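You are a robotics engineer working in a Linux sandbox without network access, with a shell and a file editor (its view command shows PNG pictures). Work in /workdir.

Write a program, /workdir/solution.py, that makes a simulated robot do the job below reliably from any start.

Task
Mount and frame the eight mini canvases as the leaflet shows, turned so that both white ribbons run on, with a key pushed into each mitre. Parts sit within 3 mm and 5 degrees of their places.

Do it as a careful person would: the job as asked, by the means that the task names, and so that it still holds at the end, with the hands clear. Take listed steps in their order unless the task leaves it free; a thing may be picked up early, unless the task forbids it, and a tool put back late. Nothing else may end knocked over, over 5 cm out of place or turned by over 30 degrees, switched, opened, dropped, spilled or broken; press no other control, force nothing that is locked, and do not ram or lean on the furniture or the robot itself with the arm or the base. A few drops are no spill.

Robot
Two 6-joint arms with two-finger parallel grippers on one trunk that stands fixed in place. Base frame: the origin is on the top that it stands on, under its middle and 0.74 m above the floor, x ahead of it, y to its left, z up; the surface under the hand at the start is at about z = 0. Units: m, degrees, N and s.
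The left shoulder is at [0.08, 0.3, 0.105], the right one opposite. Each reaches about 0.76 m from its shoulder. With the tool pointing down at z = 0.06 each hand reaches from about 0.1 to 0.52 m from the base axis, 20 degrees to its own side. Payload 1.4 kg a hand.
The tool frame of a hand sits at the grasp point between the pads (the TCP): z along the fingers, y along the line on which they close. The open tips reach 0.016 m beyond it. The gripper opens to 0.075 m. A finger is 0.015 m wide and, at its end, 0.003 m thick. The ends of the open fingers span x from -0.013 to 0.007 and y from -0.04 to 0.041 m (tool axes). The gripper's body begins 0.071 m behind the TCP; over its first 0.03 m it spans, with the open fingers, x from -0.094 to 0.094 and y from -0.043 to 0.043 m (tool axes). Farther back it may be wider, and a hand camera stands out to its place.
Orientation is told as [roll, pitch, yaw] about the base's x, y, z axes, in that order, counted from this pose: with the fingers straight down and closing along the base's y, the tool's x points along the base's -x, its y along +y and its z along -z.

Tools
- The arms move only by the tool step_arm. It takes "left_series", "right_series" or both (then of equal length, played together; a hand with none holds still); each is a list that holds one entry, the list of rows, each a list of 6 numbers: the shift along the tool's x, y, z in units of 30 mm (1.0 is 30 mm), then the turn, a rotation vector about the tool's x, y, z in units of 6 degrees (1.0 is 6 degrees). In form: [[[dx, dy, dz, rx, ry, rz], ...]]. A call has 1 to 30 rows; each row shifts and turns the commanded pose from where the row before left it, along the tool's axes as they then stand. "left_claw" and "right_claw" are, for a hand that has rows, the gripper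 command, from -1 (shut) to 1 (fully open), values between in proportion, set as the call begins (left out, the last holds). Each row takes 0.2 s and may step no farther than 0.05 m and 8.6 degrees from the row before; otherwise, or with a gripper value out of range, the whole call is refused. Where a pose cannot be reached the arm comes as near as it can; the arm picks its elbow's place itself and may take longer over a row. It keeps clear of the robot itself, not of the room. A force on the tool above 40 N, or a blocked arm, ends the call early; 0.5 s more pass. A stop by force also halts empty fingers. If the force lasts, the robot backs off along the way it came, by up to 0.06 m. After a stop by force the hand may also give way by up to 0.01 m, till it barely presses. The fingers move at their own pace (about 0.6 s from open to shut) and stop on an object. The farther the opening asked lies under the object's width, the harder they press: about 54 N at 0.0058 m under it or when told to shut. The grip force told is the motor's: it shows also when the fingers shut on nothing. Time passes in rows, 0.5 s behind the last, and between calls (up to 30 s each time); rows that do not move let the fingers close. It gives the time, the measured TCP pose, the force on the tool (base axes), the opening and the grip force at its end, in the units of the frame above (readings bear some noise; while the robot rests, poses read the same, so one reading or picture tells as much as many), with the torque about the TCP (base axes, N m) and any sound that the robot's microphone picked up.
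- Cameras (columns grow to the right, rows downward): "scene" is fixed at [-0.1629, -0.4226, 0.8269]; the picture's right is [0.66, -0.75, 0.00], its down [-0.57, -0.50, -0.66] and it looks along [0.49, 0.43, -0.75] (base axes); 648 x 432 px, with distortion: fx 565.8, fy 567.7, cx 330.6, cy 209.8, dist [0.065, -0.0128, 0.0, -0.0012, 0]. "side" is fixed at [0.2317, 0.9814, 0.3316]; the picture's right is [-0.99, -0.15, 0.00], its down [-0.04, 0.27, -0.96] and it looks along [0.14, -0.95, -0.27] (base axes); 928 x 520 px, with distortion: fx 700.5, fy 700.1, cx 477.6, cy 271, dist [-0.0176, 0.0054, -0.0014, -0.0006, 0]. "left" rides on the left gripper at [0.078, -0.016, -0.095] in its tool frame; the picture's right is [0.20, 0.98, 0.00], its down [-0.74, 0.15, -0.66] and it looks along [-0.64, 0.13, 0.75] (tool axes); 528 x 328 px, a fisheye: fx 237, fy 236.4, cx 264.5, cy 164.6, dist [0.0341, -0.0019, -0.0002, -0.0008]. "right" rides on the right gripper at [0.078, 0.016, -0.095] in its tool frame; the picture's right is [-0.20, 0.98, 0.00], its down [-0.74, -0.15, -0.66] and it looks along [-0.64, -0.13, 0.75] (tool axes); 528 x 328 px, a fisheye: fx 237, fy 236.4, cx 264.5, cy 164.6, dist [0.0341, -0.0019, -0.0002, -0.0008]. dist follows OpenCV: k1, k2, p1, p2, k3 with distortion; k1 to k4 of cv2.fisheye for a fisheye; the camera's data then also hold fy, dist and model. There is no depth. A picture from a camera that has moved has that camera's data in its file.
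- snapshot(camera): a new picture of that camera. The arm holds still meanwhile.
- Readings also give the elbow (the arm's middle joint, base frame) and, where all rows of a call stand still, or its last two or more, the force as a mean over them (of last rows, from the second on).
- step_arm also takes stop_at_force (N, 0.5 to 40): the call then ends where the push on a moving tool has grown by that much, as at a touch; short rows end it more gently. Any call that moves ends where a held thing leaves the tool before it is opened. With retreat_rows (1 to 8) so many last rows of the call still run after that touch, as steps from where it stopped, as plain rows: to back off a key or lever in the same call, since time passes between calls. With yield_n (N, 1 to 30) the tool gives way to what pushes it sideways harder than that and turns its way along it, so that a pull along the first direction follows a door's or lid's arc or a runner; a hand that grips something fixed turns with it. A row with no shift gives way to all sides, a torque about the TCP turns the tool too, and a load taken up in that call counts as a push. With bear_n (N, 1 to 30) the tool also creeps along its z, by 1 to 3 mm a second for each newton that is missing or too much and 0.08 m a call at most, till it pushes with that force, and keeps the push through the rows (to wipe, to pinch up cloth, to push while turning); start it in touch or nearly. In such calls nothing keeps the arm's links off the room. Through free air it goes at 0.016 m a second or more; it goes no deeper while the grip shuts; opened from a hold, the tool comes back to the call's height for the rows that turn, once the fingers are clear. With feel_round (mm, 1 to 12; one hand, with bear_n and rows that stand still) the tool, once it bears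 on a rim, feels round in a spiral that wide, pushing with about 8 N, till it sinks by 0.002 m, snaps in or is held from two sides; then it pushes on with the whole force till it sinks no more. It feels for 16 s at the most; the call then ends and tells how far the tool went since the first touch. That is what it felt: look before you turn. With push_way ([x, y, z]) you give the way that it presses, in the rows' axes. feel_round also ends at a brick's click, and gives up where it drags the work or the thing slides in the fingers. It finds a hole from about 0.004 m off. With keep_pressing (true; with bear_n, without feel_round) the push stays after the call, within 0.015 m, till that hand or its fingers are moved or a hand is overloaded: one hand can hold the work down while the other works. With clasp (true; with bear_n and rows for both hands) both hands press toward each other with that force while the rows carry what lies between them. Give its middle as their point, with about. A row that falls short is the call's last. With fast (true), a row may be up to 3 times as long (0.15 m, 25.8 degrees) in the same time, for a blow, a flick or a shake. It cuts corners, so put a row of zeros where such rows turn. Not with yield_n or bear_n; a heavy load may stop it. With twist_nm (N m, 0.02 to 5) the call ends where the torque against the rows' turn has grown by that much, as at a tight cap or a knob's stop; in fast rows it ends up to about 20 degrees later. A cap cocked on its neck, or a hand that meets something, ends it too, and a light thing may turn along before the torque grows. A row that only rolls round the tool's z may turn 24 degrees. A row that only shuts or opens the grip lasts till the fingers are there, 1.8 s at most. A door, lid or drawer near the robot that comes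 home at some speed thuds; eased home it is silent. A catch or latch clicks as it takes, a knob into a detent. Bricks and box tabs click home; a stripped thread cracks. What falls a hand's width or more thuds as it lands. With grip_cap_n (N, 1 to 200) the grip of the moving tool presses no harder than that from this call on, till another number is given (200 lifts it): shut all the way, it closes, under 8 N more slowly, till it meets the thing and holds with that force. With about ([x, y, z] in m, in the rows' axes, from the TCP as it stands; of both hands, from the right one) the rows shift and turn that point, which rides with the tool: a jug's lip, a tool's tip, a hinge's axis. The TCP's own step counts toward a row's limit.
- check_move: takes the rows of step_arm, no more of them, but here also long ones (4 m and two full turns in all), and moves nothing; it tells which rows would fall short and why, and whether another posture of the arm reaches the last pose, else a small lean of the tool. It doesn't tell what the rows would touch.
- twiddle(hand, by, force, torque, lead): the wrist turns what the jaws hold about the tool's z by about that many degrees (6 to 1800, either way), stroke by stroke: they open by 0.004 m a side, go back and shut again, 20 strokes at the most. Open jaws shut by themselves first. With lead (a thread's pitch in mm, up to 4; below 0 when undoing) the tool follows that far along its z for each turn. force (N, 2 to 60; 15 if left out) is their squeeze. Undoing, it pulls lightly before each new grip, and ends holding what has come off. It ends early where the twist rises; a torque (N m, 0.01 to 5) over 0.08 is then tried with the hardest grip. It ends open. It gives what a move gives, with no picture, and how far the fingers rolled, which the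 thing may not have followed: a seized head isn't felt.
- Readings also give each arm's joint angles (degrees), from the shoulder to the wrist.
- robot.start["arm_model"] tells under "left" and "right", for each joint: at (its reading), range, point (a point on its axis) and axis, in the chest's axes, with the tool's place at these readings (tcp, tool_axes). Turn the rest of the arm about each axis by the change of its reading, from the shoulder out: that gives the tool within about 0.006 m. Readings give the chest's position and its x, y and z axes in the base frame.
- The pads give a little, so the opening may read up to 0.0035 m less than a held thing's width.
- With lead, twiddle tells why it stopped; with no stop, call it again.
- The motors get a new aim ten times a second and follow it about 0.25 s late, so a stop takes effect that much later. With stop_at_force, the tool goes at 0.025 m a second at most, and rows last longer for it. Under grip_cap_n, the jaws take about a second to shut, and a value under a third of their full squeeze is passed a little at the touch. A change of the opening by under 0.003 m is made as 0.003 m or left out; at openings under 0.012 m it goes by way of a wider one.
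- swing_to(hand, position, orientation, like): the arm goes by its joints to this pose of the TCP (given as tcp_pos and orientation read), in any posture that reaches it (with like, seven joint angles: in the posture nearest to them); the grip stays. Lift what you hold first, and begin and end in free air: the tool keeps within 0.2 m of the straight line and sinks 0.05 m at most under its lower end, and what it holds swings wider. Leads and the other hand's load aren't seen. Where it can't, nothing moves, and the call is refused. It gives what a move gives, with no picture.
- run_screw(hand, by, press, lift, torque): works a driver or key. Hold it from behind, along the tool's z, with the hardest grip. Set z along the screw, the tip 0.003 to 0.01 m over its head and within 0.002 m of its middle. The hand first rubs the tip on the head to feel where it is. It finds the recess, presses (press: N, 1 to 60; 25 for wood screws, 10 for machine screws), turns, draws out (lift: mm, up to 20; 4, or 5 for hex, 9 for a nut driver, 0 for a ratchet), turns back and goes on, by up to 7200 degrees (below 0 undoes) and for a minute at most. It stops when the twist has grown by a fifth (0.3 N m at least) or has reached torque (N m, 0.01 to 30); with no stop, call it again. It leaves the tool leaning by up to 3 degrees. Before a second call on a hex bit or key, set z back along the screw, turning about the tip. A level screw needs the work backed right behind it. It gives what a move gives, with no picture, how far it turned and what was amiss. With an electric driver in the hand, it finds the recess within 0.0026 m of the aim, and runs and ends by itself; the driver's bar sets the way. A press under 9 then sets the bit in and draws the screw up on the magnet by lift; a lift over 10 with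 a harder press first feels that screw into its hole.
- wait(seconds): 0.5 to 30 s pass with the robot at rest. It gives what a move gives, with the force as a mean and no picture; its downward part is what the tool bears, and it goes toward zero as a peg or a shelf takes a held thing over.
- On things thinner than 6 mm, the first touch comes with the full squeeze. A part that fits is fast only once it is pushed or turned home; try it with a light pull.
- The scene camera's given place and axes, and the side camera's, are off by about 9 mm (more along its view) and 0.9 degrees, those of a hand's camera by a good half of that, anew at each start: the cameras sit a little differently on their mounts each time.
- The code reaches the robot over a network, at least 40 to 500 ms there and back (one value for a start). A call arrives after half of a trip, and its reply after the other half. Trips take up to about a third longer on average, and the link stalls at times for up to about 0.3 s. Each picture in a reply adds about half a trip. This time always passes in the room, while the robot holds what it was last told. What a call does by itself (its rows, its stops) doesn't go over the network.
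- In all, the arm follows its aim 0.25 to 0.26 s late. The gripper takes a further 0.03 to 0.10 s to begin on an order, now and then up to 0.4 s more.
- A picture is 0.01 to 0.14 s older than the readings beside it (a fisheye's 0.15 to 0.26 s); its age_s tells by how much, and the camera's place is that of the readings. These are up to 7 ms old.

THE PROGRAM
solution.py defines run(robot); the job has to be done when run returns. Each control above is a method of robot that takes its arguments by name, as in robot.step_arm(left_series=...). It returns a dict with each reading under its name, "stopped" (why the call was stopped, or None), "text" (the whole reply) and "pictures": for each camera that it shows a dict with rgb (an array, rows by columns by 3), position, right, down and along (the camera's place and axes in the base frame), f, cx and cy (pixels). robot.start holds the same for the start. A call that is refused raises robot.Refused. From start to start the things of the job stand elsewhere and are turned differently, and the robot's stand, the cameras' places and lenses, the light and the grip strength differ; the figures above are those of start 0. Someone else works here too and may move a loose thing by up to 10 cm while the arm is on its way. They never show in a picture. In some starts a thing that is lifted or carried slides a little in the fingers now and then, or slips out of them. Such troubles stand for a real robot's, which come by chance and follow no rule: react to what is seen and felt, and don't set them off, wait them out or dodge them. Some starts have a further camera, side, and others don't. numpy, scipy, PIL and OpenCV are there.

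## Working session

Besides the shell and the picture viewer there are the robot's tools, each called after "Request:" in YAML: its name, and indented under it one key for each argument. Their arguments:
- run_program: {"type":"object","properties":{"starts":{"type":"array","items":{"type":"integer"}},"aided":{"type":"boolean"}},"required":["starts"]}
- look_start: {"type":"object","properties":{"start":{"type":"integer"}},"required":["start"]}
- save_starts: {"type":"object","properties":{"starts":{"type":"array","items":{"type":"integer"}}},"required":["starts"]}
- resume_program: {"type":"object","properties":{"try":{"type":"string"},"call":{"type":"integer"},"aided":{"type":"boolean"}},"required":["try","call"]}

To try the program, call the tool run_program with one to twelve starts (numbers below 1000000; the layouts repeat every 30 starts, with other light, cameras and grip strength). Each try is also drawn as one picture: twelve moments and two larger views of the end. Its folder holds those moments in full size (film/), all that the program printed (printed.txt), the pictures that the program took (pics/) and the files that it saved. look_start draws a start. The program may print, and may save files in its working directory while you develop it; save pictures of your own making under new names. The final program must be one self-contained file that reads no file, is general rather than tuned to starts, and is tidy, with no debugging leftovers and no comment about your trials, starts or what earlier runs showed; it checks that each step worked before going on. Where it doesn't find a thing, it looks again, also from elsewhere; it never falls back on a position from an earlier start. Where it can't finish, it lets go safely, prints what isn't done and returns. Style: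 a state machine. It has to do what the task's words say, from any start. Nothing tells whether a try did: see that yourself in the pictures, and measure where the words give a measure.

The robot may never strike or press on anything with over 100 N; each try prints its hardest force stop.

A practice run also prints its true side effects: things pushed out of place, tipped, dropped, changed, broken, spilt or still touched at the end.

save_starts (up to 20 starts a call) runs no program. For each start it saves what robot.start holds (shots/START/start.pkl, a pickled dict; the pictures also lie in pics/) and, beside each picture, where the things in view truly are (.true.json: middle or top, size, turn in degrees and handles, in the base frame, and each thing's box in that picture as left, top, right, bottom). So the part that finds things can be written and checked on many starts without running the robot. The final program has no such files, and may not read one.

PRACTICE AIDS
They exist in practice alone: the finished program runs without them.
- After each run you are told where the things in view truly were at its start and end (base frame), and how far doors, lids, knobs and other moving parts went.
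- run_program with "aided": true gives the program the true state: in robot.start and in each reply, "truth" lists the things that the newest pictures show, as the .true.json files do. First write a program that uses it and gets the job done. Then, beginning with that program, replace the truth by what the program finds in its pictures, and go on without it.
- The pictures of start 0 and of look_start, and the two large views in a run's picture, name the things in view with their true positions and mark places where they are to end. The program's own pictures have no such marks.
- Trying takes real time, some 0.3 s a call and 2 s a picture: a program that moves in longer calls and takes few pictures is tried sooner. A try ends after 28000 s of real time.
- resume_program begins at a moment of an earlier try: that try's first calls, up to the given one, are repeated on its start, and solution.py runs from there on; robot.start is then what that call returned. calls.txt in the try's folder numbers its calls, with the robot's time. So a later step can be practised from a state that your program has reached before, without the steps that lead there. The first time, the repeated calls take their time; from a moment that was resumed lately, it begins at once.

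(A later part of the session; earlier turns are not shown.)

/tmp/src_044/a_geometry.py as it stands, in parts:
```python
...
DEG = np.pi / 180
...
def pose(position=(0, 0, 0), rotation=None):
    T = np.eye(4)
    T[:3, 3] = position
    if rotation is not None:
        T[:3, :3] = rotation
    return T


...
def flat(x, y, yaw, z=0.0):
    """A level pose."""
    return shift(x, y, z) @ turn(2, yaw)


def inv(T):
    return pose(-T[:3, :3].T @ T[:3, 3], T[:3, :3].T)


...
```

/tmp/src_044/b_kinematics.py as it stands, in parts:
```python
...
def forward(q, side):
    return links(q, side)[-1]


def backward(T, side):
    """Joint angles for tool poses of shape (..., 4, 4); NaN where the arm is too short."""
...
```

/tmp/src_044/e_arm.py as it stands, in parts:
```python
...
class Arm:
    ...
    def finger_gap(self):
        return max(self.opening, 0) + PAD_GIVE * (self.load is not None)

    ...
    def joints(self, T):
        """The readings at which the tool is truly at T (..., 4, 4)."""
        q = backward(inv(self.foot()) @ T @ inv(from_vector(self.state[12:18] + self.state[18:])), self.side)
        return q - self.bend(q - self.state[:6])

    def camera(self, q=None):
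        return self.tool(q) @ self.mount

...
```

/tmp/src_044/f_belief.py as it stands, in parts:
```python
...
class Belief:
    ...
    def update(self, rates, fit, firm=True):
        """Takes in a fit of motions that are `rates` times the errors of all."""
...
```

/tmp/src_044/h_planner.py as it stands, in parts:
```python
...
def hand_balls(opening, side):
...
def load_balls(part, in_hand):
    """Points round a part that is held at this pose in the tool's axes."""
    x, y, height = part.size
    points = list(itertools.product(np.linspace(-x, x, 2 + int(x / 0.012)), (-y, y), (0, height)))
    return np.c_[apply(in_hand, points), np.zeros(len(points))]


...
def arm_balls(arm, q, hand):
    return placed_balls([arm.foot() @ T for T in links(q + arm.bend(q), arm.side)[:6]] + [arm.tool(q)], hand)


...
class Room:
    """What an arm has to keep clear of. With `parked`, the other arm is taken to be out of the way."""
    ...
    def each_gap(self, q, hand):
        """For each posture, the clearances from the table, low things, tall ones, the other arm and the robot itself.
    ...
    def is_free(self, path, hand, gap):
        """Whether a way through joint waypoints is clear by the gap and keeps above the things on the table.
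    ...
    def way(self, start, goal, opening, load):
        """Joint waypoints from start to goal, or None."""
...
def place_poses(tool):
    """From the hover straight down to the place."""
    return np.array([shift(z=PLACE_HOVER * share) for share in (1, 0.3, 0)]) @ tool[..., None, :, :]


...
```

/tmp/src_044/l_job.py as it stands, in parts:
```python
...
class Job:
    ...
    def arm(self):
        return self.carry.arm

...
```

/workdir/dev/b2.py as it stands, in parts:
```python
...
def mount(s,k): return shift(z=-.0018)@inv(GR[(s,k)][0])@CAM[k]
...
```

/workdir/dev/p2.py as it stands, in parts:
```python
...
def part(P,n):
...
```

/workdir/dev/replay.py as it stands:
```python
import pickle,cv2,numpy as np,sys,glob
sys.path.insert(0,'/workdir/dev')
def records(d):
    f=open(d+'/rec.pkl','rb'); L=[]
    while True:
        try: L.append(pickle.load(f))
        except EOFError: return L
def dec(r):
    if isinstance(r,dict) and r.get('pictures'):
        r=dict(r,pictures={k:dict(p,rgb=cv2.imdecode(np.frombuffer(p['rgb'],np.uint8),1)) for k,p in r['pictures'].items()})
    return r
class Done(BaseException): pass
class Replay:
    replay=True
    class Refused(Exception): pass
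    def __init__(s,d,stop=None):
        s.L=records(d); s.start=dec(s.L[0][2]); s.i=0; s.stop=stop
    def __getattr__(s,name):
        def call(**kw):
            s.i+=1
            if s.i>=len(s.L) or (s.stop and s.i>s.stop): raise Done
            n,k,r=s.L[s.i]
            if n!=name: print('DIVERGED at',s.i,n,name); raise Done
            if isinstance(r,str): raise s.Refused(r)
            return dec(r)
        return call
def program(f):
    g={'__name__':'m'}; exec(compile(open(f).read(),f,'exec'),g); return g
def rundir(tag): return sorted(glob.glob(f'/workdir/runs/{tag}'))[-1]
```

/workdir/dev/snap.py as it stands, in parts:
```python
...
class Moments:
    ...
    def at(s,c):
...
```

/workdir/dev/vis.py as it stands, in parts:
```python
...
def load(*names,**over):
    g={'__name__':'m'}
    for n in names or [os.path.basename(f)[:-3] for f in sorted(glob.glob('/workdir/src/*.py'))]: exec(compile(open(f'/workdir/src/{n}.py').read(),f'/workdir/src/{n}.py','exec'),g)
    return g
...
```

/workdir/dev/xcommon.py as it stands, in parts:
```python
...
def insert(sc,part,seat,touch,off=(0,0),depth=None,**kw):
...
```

View /workdir/v/a.png

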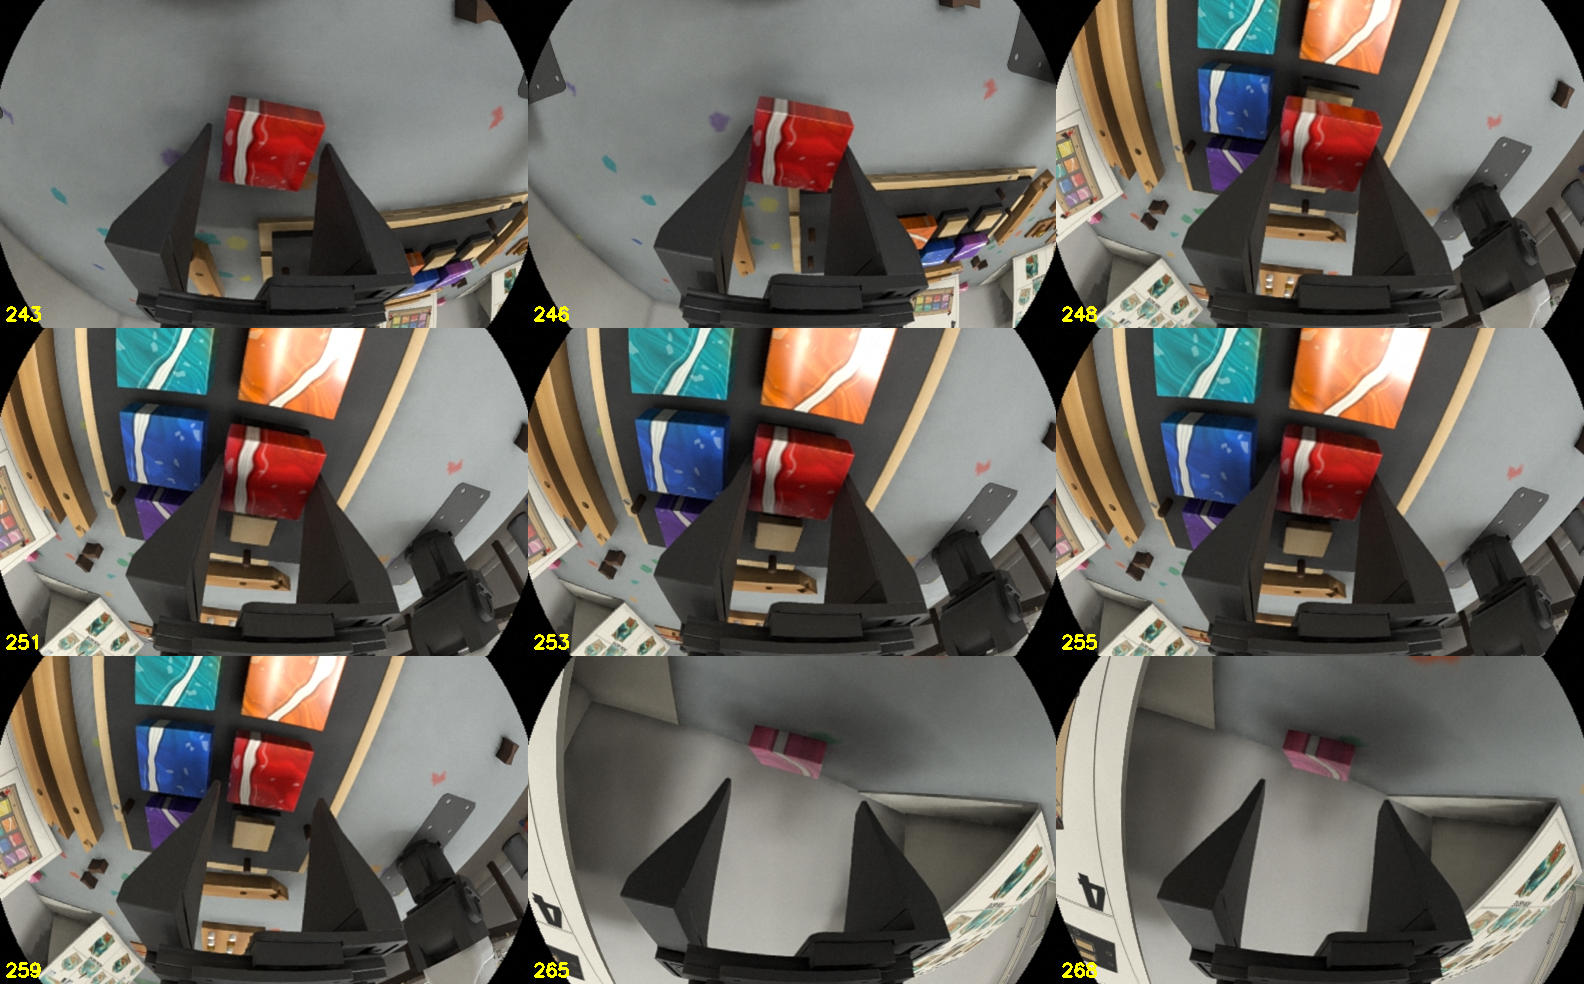

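```bash
cd /workdir; python - <<'E'
import cv2,numpy as np,json
d='runs/045_start324/pics/'; ims=[]
for n in (274,276,278,282,284,288,292,294,296):
    im=cv2.imread(d+f'{n}_left.png'); j=json.load(open(d+f'{n}_left.json'))
    print(n,{k:np.round(v,3).tolist() for k,v in j.items() if k in('position','along','down','right')})
    cv2.putText(im,str(n),(5,320),0,.6,(0,255,255),2); ims.append(im)
cv2.imwrite('v/a.png',np.vstack([np.hstack(ims[i:i+3]) for i in range(0,9,3)]))
E
grep -n "def travel" -A28 src/i_hands.py; cat src/b_kinematics.py | head -80
```

```text
274 {'position': [0.546, 0.414, 0.042], 'right': [-0.42, 0.872, -0.252], 'down': [0.022, 0.287, 0.958], 'along': [0.907, 0.396, -0.14]}
276 {'position': [0.559, 0.416, 0.027], 'right': [-0.421, 0.873, -0.246], 'down': [0.032, 0.285, 0.958], 'along': [0.906, 0.395, -0.148]}
278 {'position': [0.562, 0.417, 0.028], 'right': [-0.42, 0.874, -0.246], 'down': [0.025, 0.282, 0.959], 'along': [0.907, 0.397, -0.14]}
282 {'position': [0.564, 0.417, 0.054], 'right': [-0.427, 0.871, -0.243], 'down': [0.051, 0.292, 0.955], 'along': [0.903, 0.395, -0.169]}
284 {'position': [0.176, 0.43, 0.059], 'right': [-0.914, -0.396, -0.093], 'down': [-0.13, 0.067, 0.989], 'along': [-0.385, 0.916, -0.113]}
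288 {'position': [0.186, 0.446, 0.084], 'right': [-0.904, -0.403, -0.14], 'down': [-0.169, 0.035, 0.985], 'along': [-0.392, 0.914, -0.1]}
292 {'position': [0.182, 0.523, 0.178], 'right': [-0.86, -0.504, 0.08], 'down': [-0.358, 0.706, 0.61], 'along': [-0.364, 0.496, -0.788]}
294 {'position': [0.157, 0.721, 0.266], 'right': [0.07, -0.968, -0.239], 'down': [-0.923, -0.154, 0.353], 'along': [-0.379, 0.196, -0.904]}
296 {'position': [0.207, 0.663, 0.274], 'right': [-0.05, -0.948, -0.314], 'down': [-0.978, -0.018, 0.21], 'along': [-0.204, 0.317, -0.926]}
12:def travel(scene, arm, goal, opening=None):
13-    """Takes the arm through the air to the joint angles `goal`."""
14-    load = load_balls(arm.load, arm.load.pose) if arm.load else np.zeros((0, 4))
15-    path = None if np.isnan(goal).any() else Room(scene, arm).way(
16-        arm.q, goal, max(arm.finger_gap(), opening or 0), load)
17-    if path is None:
18-        raise NoWay
19-    arm.follow(path, 1.0, opening)
20-
21-
22-def park(scene, arm):
23-    if abs(arm.q - PARKED).max() > 8 * DEG:
24-        travel(scene, arm, PARKED)
25-
26-
27-def look(scene, arm, play=CREEP):
28-    """Takes a picture, corrects the belief with the things that it shows, and returns them."""
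29-    picture = scene.snapshot(arm)
30-    if arm.load:
31-        scene.belief.loosen(arm.load, in_hand(arm.load.pose, play))
32-    if arm.load and not scene.shaded_slots(arm):  # a slot's rim is easily taken for the key's edge
33-        scene.recheck(arm, picture, arm.load, in_hand(arm.load.pose, SLIDE))
34-    return scene.observe(arm, picture, scene.nearby(arm))
35-
36-
37-def attach(arm, part):
38-    """The pads centre the part and, unless the grip is skew, lay its faces against theirs."""
39-    held = inv(arm.tool()) @ part.place()
40-    square = is_square(part, inv(held))
# --------------------------------------------------------------------------------------
# The arms' kinematics. `side` is +1 for the left arm and -1 for the right one
# --------------------------------------------------------------------------------------

DOWN = turn(1, np.pi)  # the tool's axes at roll = pitch = yaw = 0
UPPER_ARM, FOREARM, FOREARM_DROP, WRIST = 0.264, 0.245, 0.06, 0.074
WRIST_TO_TOOL = np.array([0.044, 0.0, 0.1663])
JOINT_AXES = (2, 1, 1, 1, 0, 2)
JOINT_STEPS = ((0, 0, 0), (0.02, 0, 0), (0, 0, UPPER_ARM), (-FOREARM_DROP, 0, FOREARM), (0, 0, WRIST), (0, 0, 0))
JOINT_LOW = np.array([-148, -88, 2, -88, 2, -118]) * DEG
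JOINT_HIGH = np.array([173, 118, 175, 88, 178, 118]) * DEG


def shoulder(side):
    return np.array([0.06, 0.3 * side, 0.105])


def joint_signs(side):
    return np.array([-side, 1, 1, 1, -side, -side])


def links(q, side):
    """The frames of the six joints and of the tool, for joint angles of shape (..., 6)."""
    angles = (q - (0, 0, 0, 0, np.pi / 2, 0)) * joint_signs(side)
    T, frames = pose(shoulder(side)), []
    for j in range(6):
        T = T @ pose(JOINT_STEPS[j]) @ turn(JOINT_AXES[j], angles[..., j])
        frames.append(T)
    return frames + [T @ pose(WRIST_TO_TOOL)]


def forward(q, side):
    return links(q, side)[-1]


def backward(T, side):
    """Joint angles for tool poses of shape (..., 4, 4); NaN where the arm is too short."""
    R = T[..., :3, :3]
    wrist = T[..., :3, 3] - R @ WRIST_TO_TOOL - shoulder(side)
    heading = np.arctan2(wrist[..., 1], wrist[..., 0])
    M = turn(2, -heading)[..., :3, :3] @ R
    lean = -np.arcsin(np.clip(M[..., 1, 2], -1, 1))
    pitch = np.arctan2(M[..., 0, 2], M[..., 2, 2]) % (2 * np.pi)
    rest = (turn(0, -lean) @ turn(1, -pitch))[..., :3, :3] @ M
    roll = np.arctan2(rest[..., 1, 0], rest[..., 0, 0])
    out = np.hypot(wrist[..., 0], wrist[..., 1]) - JOINT_STEPS[1][0] - WRIST * np.sin(pitch)
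    up = wrist[..., 2] - WRIST * np.cos(pitch)
    lower = np.hypot(FOREARM, FOREARM_DROP)
    cosine = (out ** 2 + up ** 2 - UPPER_ARM ** 2 - lower ** 2) / (2 * UPPER_ARM * lower)
    bend = np.arccos(np.where(abs(cosine) < 1, cosine, np.nan))
    lift = np.arctan2(out, up) - np.arctan2(lower * np.sin(bend), UPPER_ARM + lower * np.cos(bend))
    elbow = bend + np.arctan2(FOREARM_DROP, FOREARM)
    return np.stack([-side * heading, lift, elbow, pitch - lift - elbow, np.pi / 2 - side * lean, -side * roll], -1)


def jacobian(q, side, point=None):
    """How a point of the hand (the TCP if none is given) shifts and turns with each joint."""
    frames = links(q, side)
    point = frames[-1][:3, 3] if point is None else point
    axes = np.array([f[:3, a] for f, a in zip(frames, JOINT_AXES)]) * joint_signs(side)[:, None]
    return np.hstack([np.cross(axes, point - np.array([f[:3, 3] for f in frames[:6]])), axes]).T


def weight_torques(q, side):
    """Roughly what the arm's own weight puts on each joint (N m)."""
    frames = links(q, side)
    masses = ((1, (0, 0, 0.13), 1.2), (2, (-0.05, 0, 0.12), 1.0), (4, (0, 0, 0), 0.85), (6, (-0.035, 0, -0.09), 0.8))
    torques = np.zeros(np.shape(q))
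    for link, centre, mass in masses:
        centre = frames[link][..., :3, :3] @ np.array(centre) + frames[link][..., :3, 3]
        for j in range(1, min(link, 5) + 1):
            lever, axis = centre - frames[j][..., :3, 3], frames[j][..., :3, JOINT_AXES[j]]
            torques[..., j] += 9.81 * mass * (lever[..., 0] * axis[..., 1] - lever[..., 1] * axis[..., 0])
    return torques * joint_signs(side)
```

View /workdir/v/a.png

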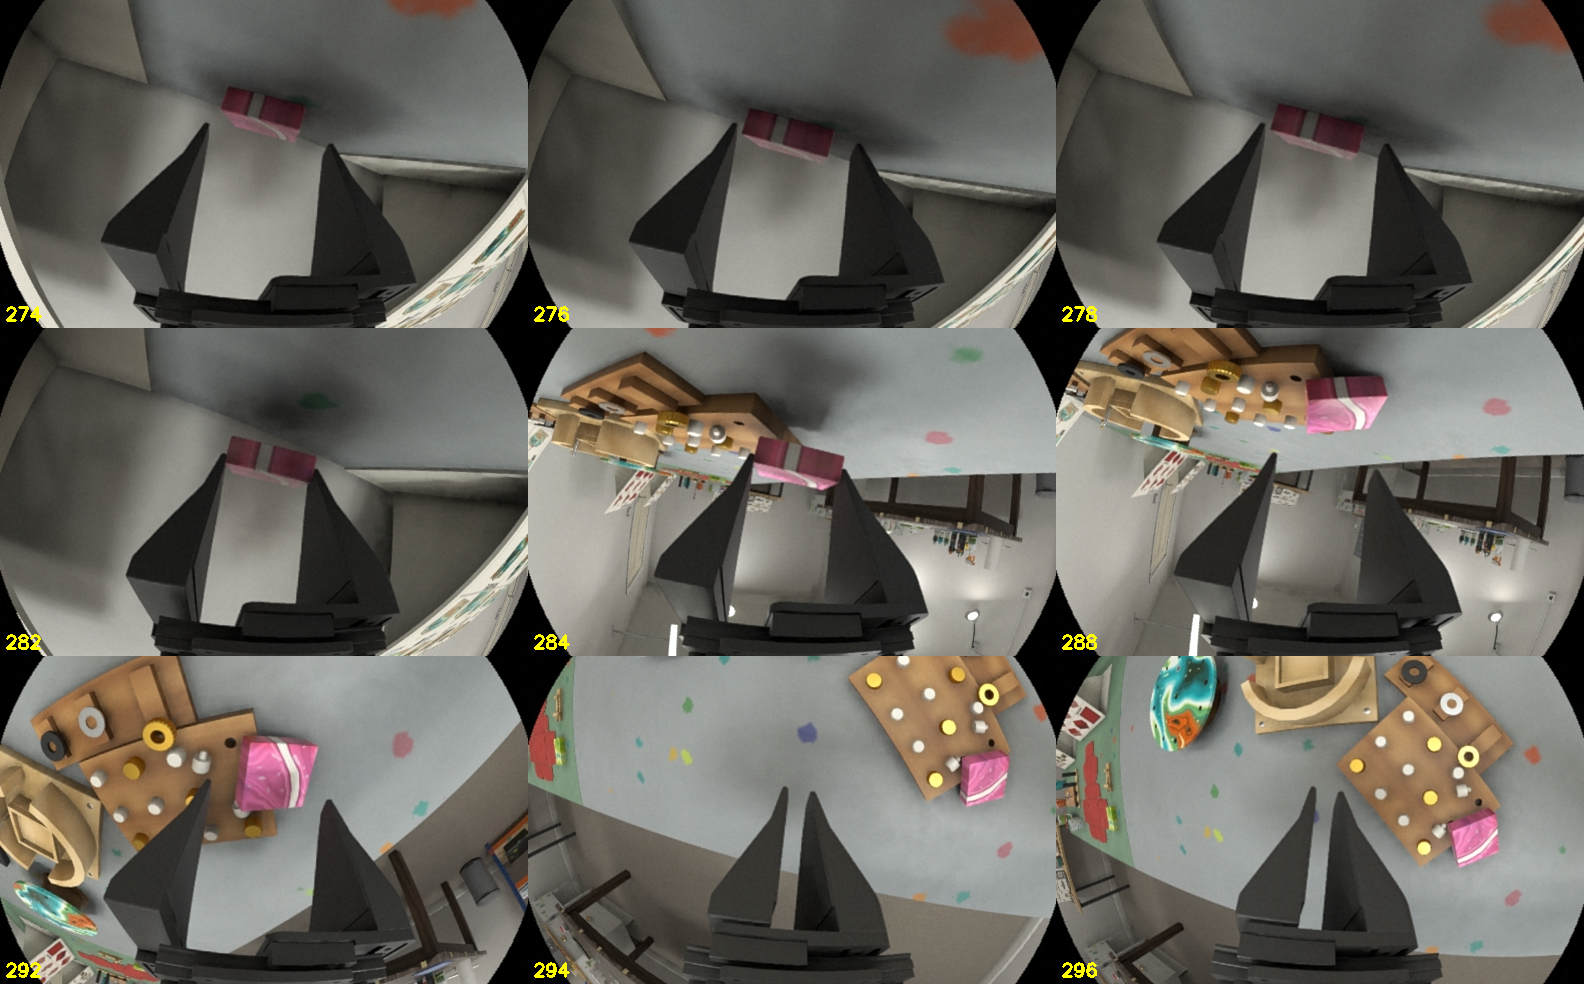

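```bash
cd /workdir/dev; export OMP_NUM_THREADS=1 OPENBLAS_NUM_THREADS=1; cat > /tmp/f7.py <<'E'
import sys,time; sys.path.insert(0,'/workdir/dev')
from snap import *
from vis import *
g=load(); globals().update(g); np.set_printoptions(precision=3,suppress=True,linewidth=200)
M=Moments(g,'042_start294'); sc,arm,pic,part,st=M.at(252)
print('cam',arm.camera()[:3,3], forward(arm.q,1)@arm.mount[:,3])
room=Room(sc,arm); load=load_balls(part,part.pose); hand=np.vstack([hand_balls(round(arm.finger_gap(),3),1),load])
for goal in (flat(.097,.584,-91*DEG,.003),flat(.11,.6,-68*DEG,.003),flat(.131,-.015,142*DEG,.003)):
    q1=arm.joints(place_poses(goal@inv(part.pose))[0]); t=time.time(); path=room.way(arm.q,q1,arm.finger_gap(),load)
    print('vias',None if path is None else len(path)-1,round(time.time()-t,2),'endcam',arm.camera(q1)[:3,3])
    if path is None: continue
    P=np.vstack([arm.q,path]); q=np.vstack([np.linspace(a,b,12//len(path)+1) for a,b in zip(P,P[1:])])
    B=arm_balls(arm,q,hand); G=room.each_gap(q,hand)
    for k in range(len(q)):
        h=B[k,:,2]-B[k,:,3]; i=h.argmin(); print('   ',i,B[k,i],'h %.3f'%h[i],G[k])
E
python /tmp/f7.py
```

```text
cam [0.57  0.406 0.071] [0.57  0.415 0.066 1.   ]
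vias 1 0.39 endcam [0.082 0.439 0.067]
    81 [0.669 0.474 0.048 0.   ] h 0.048 [0.291 0.039 0.014 0.509 0.028]
    83 [0.665 0.456 0.088 0.   ] h 0.088 [0.528 1.    0.034 0.51  0.028]
    0 [0.101 0.313 0.145 0.05 ] h 0.095 [0.572 1.    0.02  0.511 0.029]
    0 [0.094 0.313 0.151 0.05 ] h 0.101 [0.605 1.    0.036 0.511 0.029]
    0 [0.087 0.312 0.156 0.05 ] h 0.106 [0.633 1.    0.066 0.51  0.029]
    0 [0.08  0.311 0.159 0.05 ] h 0.109 [0.656 1.    0.112 0.508 0.029]
    0 [0.072 0.309 0.162 0.05 ] h 0.112 [0.673 1.    0.162 0.506 0.029]
    0 [0.072 0.309 0.162 0.05 ] h 0.112 [0.673 1.    0.162 0.506 0.029]
    0 [0.062 0.308 0.164 0.05 ] h 0.114 [0.683 1.    0.206 0.505 0.028]
    0 [0.054 0.305 0.164 0.05 ] h 0.114 [0.686 1.    0.253 0.502 0.026]
    0 [0.047 0.3   0.164 0.05 ] h 0.114 [0.684 1.    0.299 0.484 0.023]
    0 [0.042 0.293 0.162 0.05 ] h 0.112 [0.675 1.    0.344 0.449 0.02 ]
    71 [0.173 0.632 0.085 0.   ] h 0.085 [0.512 1.    0.39  0.413 0.016]
    71 [0.122 0.608 0.043 0.   ] h 0.043 [ 0.258  0.01   0.434  0.381 -0.001]
vias 2 0.26 endcam [0.153 0.461 0.067]
    81 [0.669 0.474 0.048 0.   ] h 0.048 [0.291 0.039 0.014 0.509 0.028]
    69 [0.692 0.496 0.067 0.   ] h 0.067 [0.4   0.063 0.02  0.508 0.028]
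    69 [0.67  0.493 0.083 0.   ] h 0.083 [0.499 1.    0.034 0.507 0.029]
    0 [0.1   0.308 0.147 0.05 ] h 0.097 [0.582 1.    0.042 0.506 0.029]
    0 [0.096 0.307 0.151 0.05 ] h 0.101 [0.607 1.    0.042 0.505 0.029]
    0 [0.096 0.307 0.151 0.05 ] h 0.101 [0.607 1.    0.042 0.505 0.029]
    0 [0.079 0.311 0.159 0.05 ] h 0.109 [0.657 1.    0.067 0.508 0.028]
    0 [0.062 0.308 0.164 0.05 ] h 0.114 [0.683 1.    0.172 0.505 0.025]
    69 [0.254 0.651 0.114 0.   ] h 0.114 [0.682 1.    0.276 0.483 0.021]
    81 [0.143 0.58  0.078 0.   ] h 0.078 [0.47  0.106 0.371 0.416 0.015]
    81 [0.143 0.58  0.078 0.   ] h 0.078 [0.47  0.106 0.371 0.416 0.015]
    81 [0.131 0.578 0.069 0.   ] h 0.069 [0.416 0.071 0.379 0.413 0.014]
    81 [0.12  0.575 0.06  0.   ] h 0.060 [0.363 0.067 0.383 0.411 0.013]
    81 [0.108 0.572 0.052 0.   ] h 0.052 [0.31  0.059 0.388 0.409 0.012]
    71 [0.124 0.632 0.043 0.   ] h 0.043 [0.258 0.051 0.392 0.406 0.011]
vias 2 0.63 endcam [0.025 0.084 0.067]
    81 [0.669 0.474 0.048 0.   ] h 0.048 [0.291 0.039 0.014 0.509 0.028]
    0 [0.108 0.308 0.139 0.05 ] h 0.089 [0.533 1.    0.017 0.507 0.028]
    0 [0.103 0.306 0.145 0.05 ] h 0.095 [0.571 1.    0.024 0.504 0.029]
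    0 [0.098 0.304 0.151 0.05 ] h 0.101 [0.604 1.    0.021 0.502 0.029]
    0 [0.091 0.301 0.155 0.05 ] h 0.105 [0.632 1.    0.039 0.499 0.029]
    0 [0.091 0.301 0.155 0.05 ] h 0.105 [0.632 1.    0.039 0.499 0.029]
    0 [0.08  0.283 0.161 0.05 ] h 0.111 [0.668 1.    0.049 0.412 0.028]
    0 [0.063 0.276 0.164 0.05 ] h 0.114 [0.686 1.    0.143 0.283 0.026]
    0 [0.048 0.279 0.164 0.05 ] h 0.114 [0.683 1.    0.251 0.204 0.022]
    69 [ 0.19  -0.017  0.075  0.   ] h 0.075 [0.449 0.068 0.367 0.216 0.016]
    69 [ 0.19  -0.017  0.075  0.   ] h 0.075 [0.449 0.068 0.367 0.216 0.016]
    69 [ 0.184 -0.017  0.066  0.   ] h 0.066 [0.399 0.063 0.372 0.216 0.015]
    69 [ 0.178 -0.015  0.058  0.   ] h 0.058 [0.35  0.06  0.376 0.217 0.014]
    69 [ 0.172 -0.013  0.051  0.   ] h 0.051 [0.303 0.051 0.381 0.22  0.013]
    71 [ 0.135 -0.05   0.043  0.   ] h 0.043 [0.258 0.039 0.386 0.224 0.011]
```

```bash
cd /workdir/dev; export OMP_NUM_THREADS=1 OPENBLAS_NUM_THREADS=1; cat > /tmp/f8.py <<'E'
import sys,time,json; sys.path.insert(0,'/workdir/dev')
from snap import *
from vis import *
g=load(); globals().update(g); np.set_printoptions(precision=3,suppress=True,linewidth=200)
M=Moments(g,'042_start294'); sc,arm,pic,part,st=M.at(252)
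def cam(n):
    j=json.load(open(f'/workdir/runs/045_start324/pics/{n}_left.json')); return pose(j['position'],np.array([j['right'],j['down'],j['along']]).T)
S=json.load(open('/workdir/runs/045_start324/pics/000_left.json'))
q0,q1=(backward(cam(n)@inv(arm.nominal_mount),1) for n in (282,284)); print(q0/DEG,q1/DEG, arm.q/DEG)
room=Room(sc,arm); load=load_balls(part,part.pose); hand=np.vstack([hand_balls(round(arm.finger_gap(),3),1),load])
arm.q=q0
def show(path):
    P=np.vstack([q0,path]); q=np.vstack([np.linspace(a,b,12//len(path)+1) for a,b in zip(P,P[1:])])
    B=arm_balls(arm,q,hand); G=room.each_gap(q,hand)
    for k in range(len(q)):
        h=B[k,8:,2]-B[k,8:,3]; i=h.argmin()+8; print('   ',i,B[k,i],'h %.3f'%h.min(),'cam',B[k,19,:3],G[k])
if len(sys.argv)<2: print('direct',room.is_free(np.array([q0,q1]),hand,.012)); show(q1[None])
for k in range(int(sys.argv[1]) if len(sys.argv)>1 else 3):
    t=time.time(); path=room.way(q0,q1,arm.finger_gap(),load); print('way',None if path is None else len(path)-1,round(time.time()-t,2))
    if path is not None: show(path)
E
python /tmp/f8.py
```

```text
[-16.526  67.948  27.636  43.606  85.303   4.565] [-60.091 -22.517 147.798  22.744 120.037  34.83 ] [-16.744  62.758  33.976  39.696  85.325   4.686]
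direct False
    71 [0.736 0.452 0.023 0.   ] h 0.023 cam [0.557 0.404 0.058] [0.136 0.024 0.013 0.51  0.027]
    71 [0.707 0.5   0.04  0.   ] h 0.040 cam [0.536 0.429 0.078] [0.241 0.038 0.006 0.512 0.028]
    71 [0.671 0.543 0.056 0.   ] h 0.056 cam [0.51  0.451 0.096] [ 0.334  0.058 -0.003  0.514  0.029]
    71 [0.627 0.581 0.069 0.   ] h 0.069 cam [0.48  0.469 0.111] [ 0.413  0.098 -0.016  0.515  0.029]
    71 [0.578 0.612 0.079 0.   ] h 0.079 cam [0.447 0.482 0.123] [0.474 0.094 0.019 0.515 0.029]
    71 [0.524 0.636 0.086 0.   ] h 0.086 cam [0.412 0.49  0.131] [0.517 1.    0.069 0.515 0.028]
    71 [0.467 0.653 0.09  0.   ] h 0.090 cam [0.375 0.494 0.135] [0.538 1.    0.12  0.513 0.027]
    71 [0.409 0.662 0.089 0.   ] h 0.089 cam [0.338 0.492 0.134] [0.537 1.    0.171 0.51  0.026]
    71 [0.349 0.664 0.085 0.   ] h 0.085 cam [0.301 0.486 0.129] [0.511 1.    0.222 0.506 0.024]
    71 [0.29  0.659 0.077 0.   ] h 0.077 cam [0.266 0.476 0.12 ] [0.462 0.04  0.271 0.501 0.021]
    71 [0.233 0.647 0.065 0.   ] h 0.065 cam [0.232 0.462 0.106] [0.389 0.034 0.317 0.481 0.019]
    71 [0.179 0.63  0.049 0.   ] h 0.049 cam [0.201 0.446 0.087] [0.291 0.047 0.347 0.45  0.016]
    71 [0.128 0.607 0.028 0.   ] h 0.028 cam [0.174 0.427 0.064] [0.171 0.059 0.366 0.418 0.012]
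way 1 0.41
    71 [0.736 0.452 0.023 0.   ] h 0.023 cam [0.557 0.404 0.058] [0.136 0.024 0.013 0.51  0.027]
    71 [0.708 0.471 0.055 0.   ] h 0.055 cam [0.531 0.417 0.094] [0.333 0.054 0.03  0.51  0.028]
    71 [0.674 0.487 0.086 0.   ] h 0.086 cam [0.5   0.427 0.128] [0.513 1.    0.037 0.51  0.029]
    71 [0.635 0.499 0.112 0.   ] h 0.112 cam [0.464 0.433 0.159] [0.594 1.    0.028 0.509 0.029]
    71 [0.592 0.508 0.135 0.   ] h 0.135 cam [0.425 0.436 0.186] [0.627 1.    0.064 0.507 0.029]
    71 [0.546 0.513 0.153 0.   ] h 0.153 cam [0.382 0.435 0.208] [0.653 1.    0.098 0.505 0.029]
    71 [0.498 0.514 0.166 0.   ] h 0.166 cam [0.338 0.431 0.225] [0.672 1.    0.141 0.502 0.028]
    71 [0.498 0.514 0.166 0.   ] h 0.166 cam [0.338 0.431 0.225] [0.672 1.    0.141 0.502 0.028]
    71 [0.445 0.556 0.149 0.   ] h 0.149 cam [0.308 0.439 0.207] [0.682 1.    0.168 0.502 0.027]
    71 [0.387 0.589 0.13  0.   ] h 0.130 cam [0.279 0.443 0.185] [0.686 1.    0.209 0.5   0.025]
    71 [0.324 0.61  0.108 0.   ] h 0.108 cam [0.251 0.443 0.159] [0.646 1.    0.254 0.496 0.023]
    71 [0.258 0.621 0.083 0.   ] h 0.083 cam [0.224 0.441 0.13 ] [0.499 1.    0.307 0.474 0.02 ]
    71 [0.192 0.62  0.057 0.   ] h 0.057 cam [0.198 0.435 0.099] [0.34  0.044 0.348 0.447 0.017]
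    71 [0.128 0.607 0.028 0.   ] h 0.028 cam [0.174 0.427 0.064] [0.171 0.059 0.366 0.418 0.012]
way 1 0.22
    71 [0.736 0.452 0.023 0.   ] h 0.023 cam [0.557 0.404 0.058] [0.136 0.024 0.013 0.51  0.027]
    71 [0.707 0.477 0.044 0.   ] h 0.044 cam [0.533 0.414 0.084] [0.263 0.044 0.023 0.51  0.028]
    71 [0.671 0.498 0.062 0.   ] h 0.062 cam [0.504 0.421 0.107] [0.371 0.113 0.028 0.51  0.029]
    71 [0.629 0.514 0.076 0.   ] h 0.076 cam [0.47  0.424 0.126] [0.456 0.113 0.016 0.509 0.029]
    71 [0.581 0.526 0.085 0.   ] h 0.085 cam [0.432 0.423 0.14 ] [0.513 1.    0.044 0.508 0.028]
    71 [0.531 0.533 0.09  0.   ] h 0.090 cam [0.391 0.418 0.148] [0.538 1.    0.073 0.505 0.027]
    71 [0.477 0.534 0.088 0.   ] h 0.088 cam [0.349 0.409 0.15 ] [0.529 1.    0.114 0.502 0.026]
    71 [0.477 0.534 0.088 0.   ] h 0.088 cam [0.349 0.409 0.15 ] [0.529 1.    0.114 0.502 0.026]
    71 [0.423 0.568 0.084 0.   ] h 0.084 cam [0.319 0.422 0.143] [0.502 1.    0.155 0.501 0.024]
    71 [0.365 0.594 0.077 0.   ] h 0.077 cam [0.288 0.43  0.133] [0.461 0.053 0.204 0.499 0.022]
    71 [0.305 0.61  0.068 0.   ] h 0.068 cam [0.257 0.434 0.12 ] [0.408 0.036 0.258 0.493 0.02 ]
    71 [0.245 0.618 0.057 0.   ] h 0.057 cam [0.228 0.435 0.104] [0.341 0.025 0.309 0.47  0.018]
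    71 [0.185 0.617 0.044 0.   ] h 0.044 cam [0.2   0.432 0.085] [0.262 0.041 0.345 0.445 0.015]
    71 [0.128 0.607 0.028 0.   ] h 0.028 cam [0.174 0.427 0.064] [0.171 0.059 0.366 0.418 0.012]
way 1 0.44
    71 [0.736 0.452 0.023 0.   ] h 0.023 cam [0.557 0.404 0.058] [0.136 0.024 0.013 0.51  0.027]
    69 [0.684 0.507 0.044 0.   ] h 0.044 cam [0.539 0.402 0.087] [0.267 0.049 0.026 0.51  0.028]
    69 [0.651 0.516 0.064 0.   ] h 0.064 cam [0.519 0.399 0.114] [0.381 0.112 0.04  0.509 0.029]
    69 [0.614 0.522 0.08  0.   ] h 0.080 cam [0.496 0.394 0.138] [0.478 0.136 0.041 0.509 0.029]
    69 [0.573 0.525 0.092 0.   ] h 0.092 cam [0.47  0.387 0.159] [0.554 1.    0.05  0.507 0.029]
    69 [0.53  0.523 0.101 0.   ] h 0.101 cam [0.443 0.379 0.175] [0.605 1.    0.076 0.505 0.028]
    69 [0.486 0.519 0.105 0.   ] h 0.105 cam [0.415 0.369 0.186] [0.628 1.    0.1   0.503 0.027]
    69 [0.486 0.519 0.105 0.   ] h 0.105 cam [0.415 0.369 0.186] [0.628 1.    0.1   0.503 0.027]
    69 [0.424 0.56  0.099 0.   ] h 0.099 cam [0.378 0.397 0.173] [0.596 1.    0.125 0.502 0.026]
    69 [0.357 0.589 0.091 0.   ] h 0.091 cam [0.338 0.418 0.158] [0.548 1.    0.176 0.501 0.024]
    69 [0.287 0.606 0.081 0.   ] h 0.081 cam [0.296 0.431 0.139] [0.484 1.    0.232 0.497 0.022]
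    71 [0.266 0.619 0.067 0.   ] h 0.067 cam [0.254 0.437 0.117] [0.401 0.035 0.289 0.476 0.019]
    71 [0.196 0.619 0.049 0.   ] h 0.049 cam [0.212 0.435 0.092] [0.293 0.034 0.335 0.448 0.016]
    71 [0.128 0.607 0.028 0.   ] h 0.028 cam [0.174 0.427 0.064] [0.171 0.059 0.366 0.418 0.012]
```

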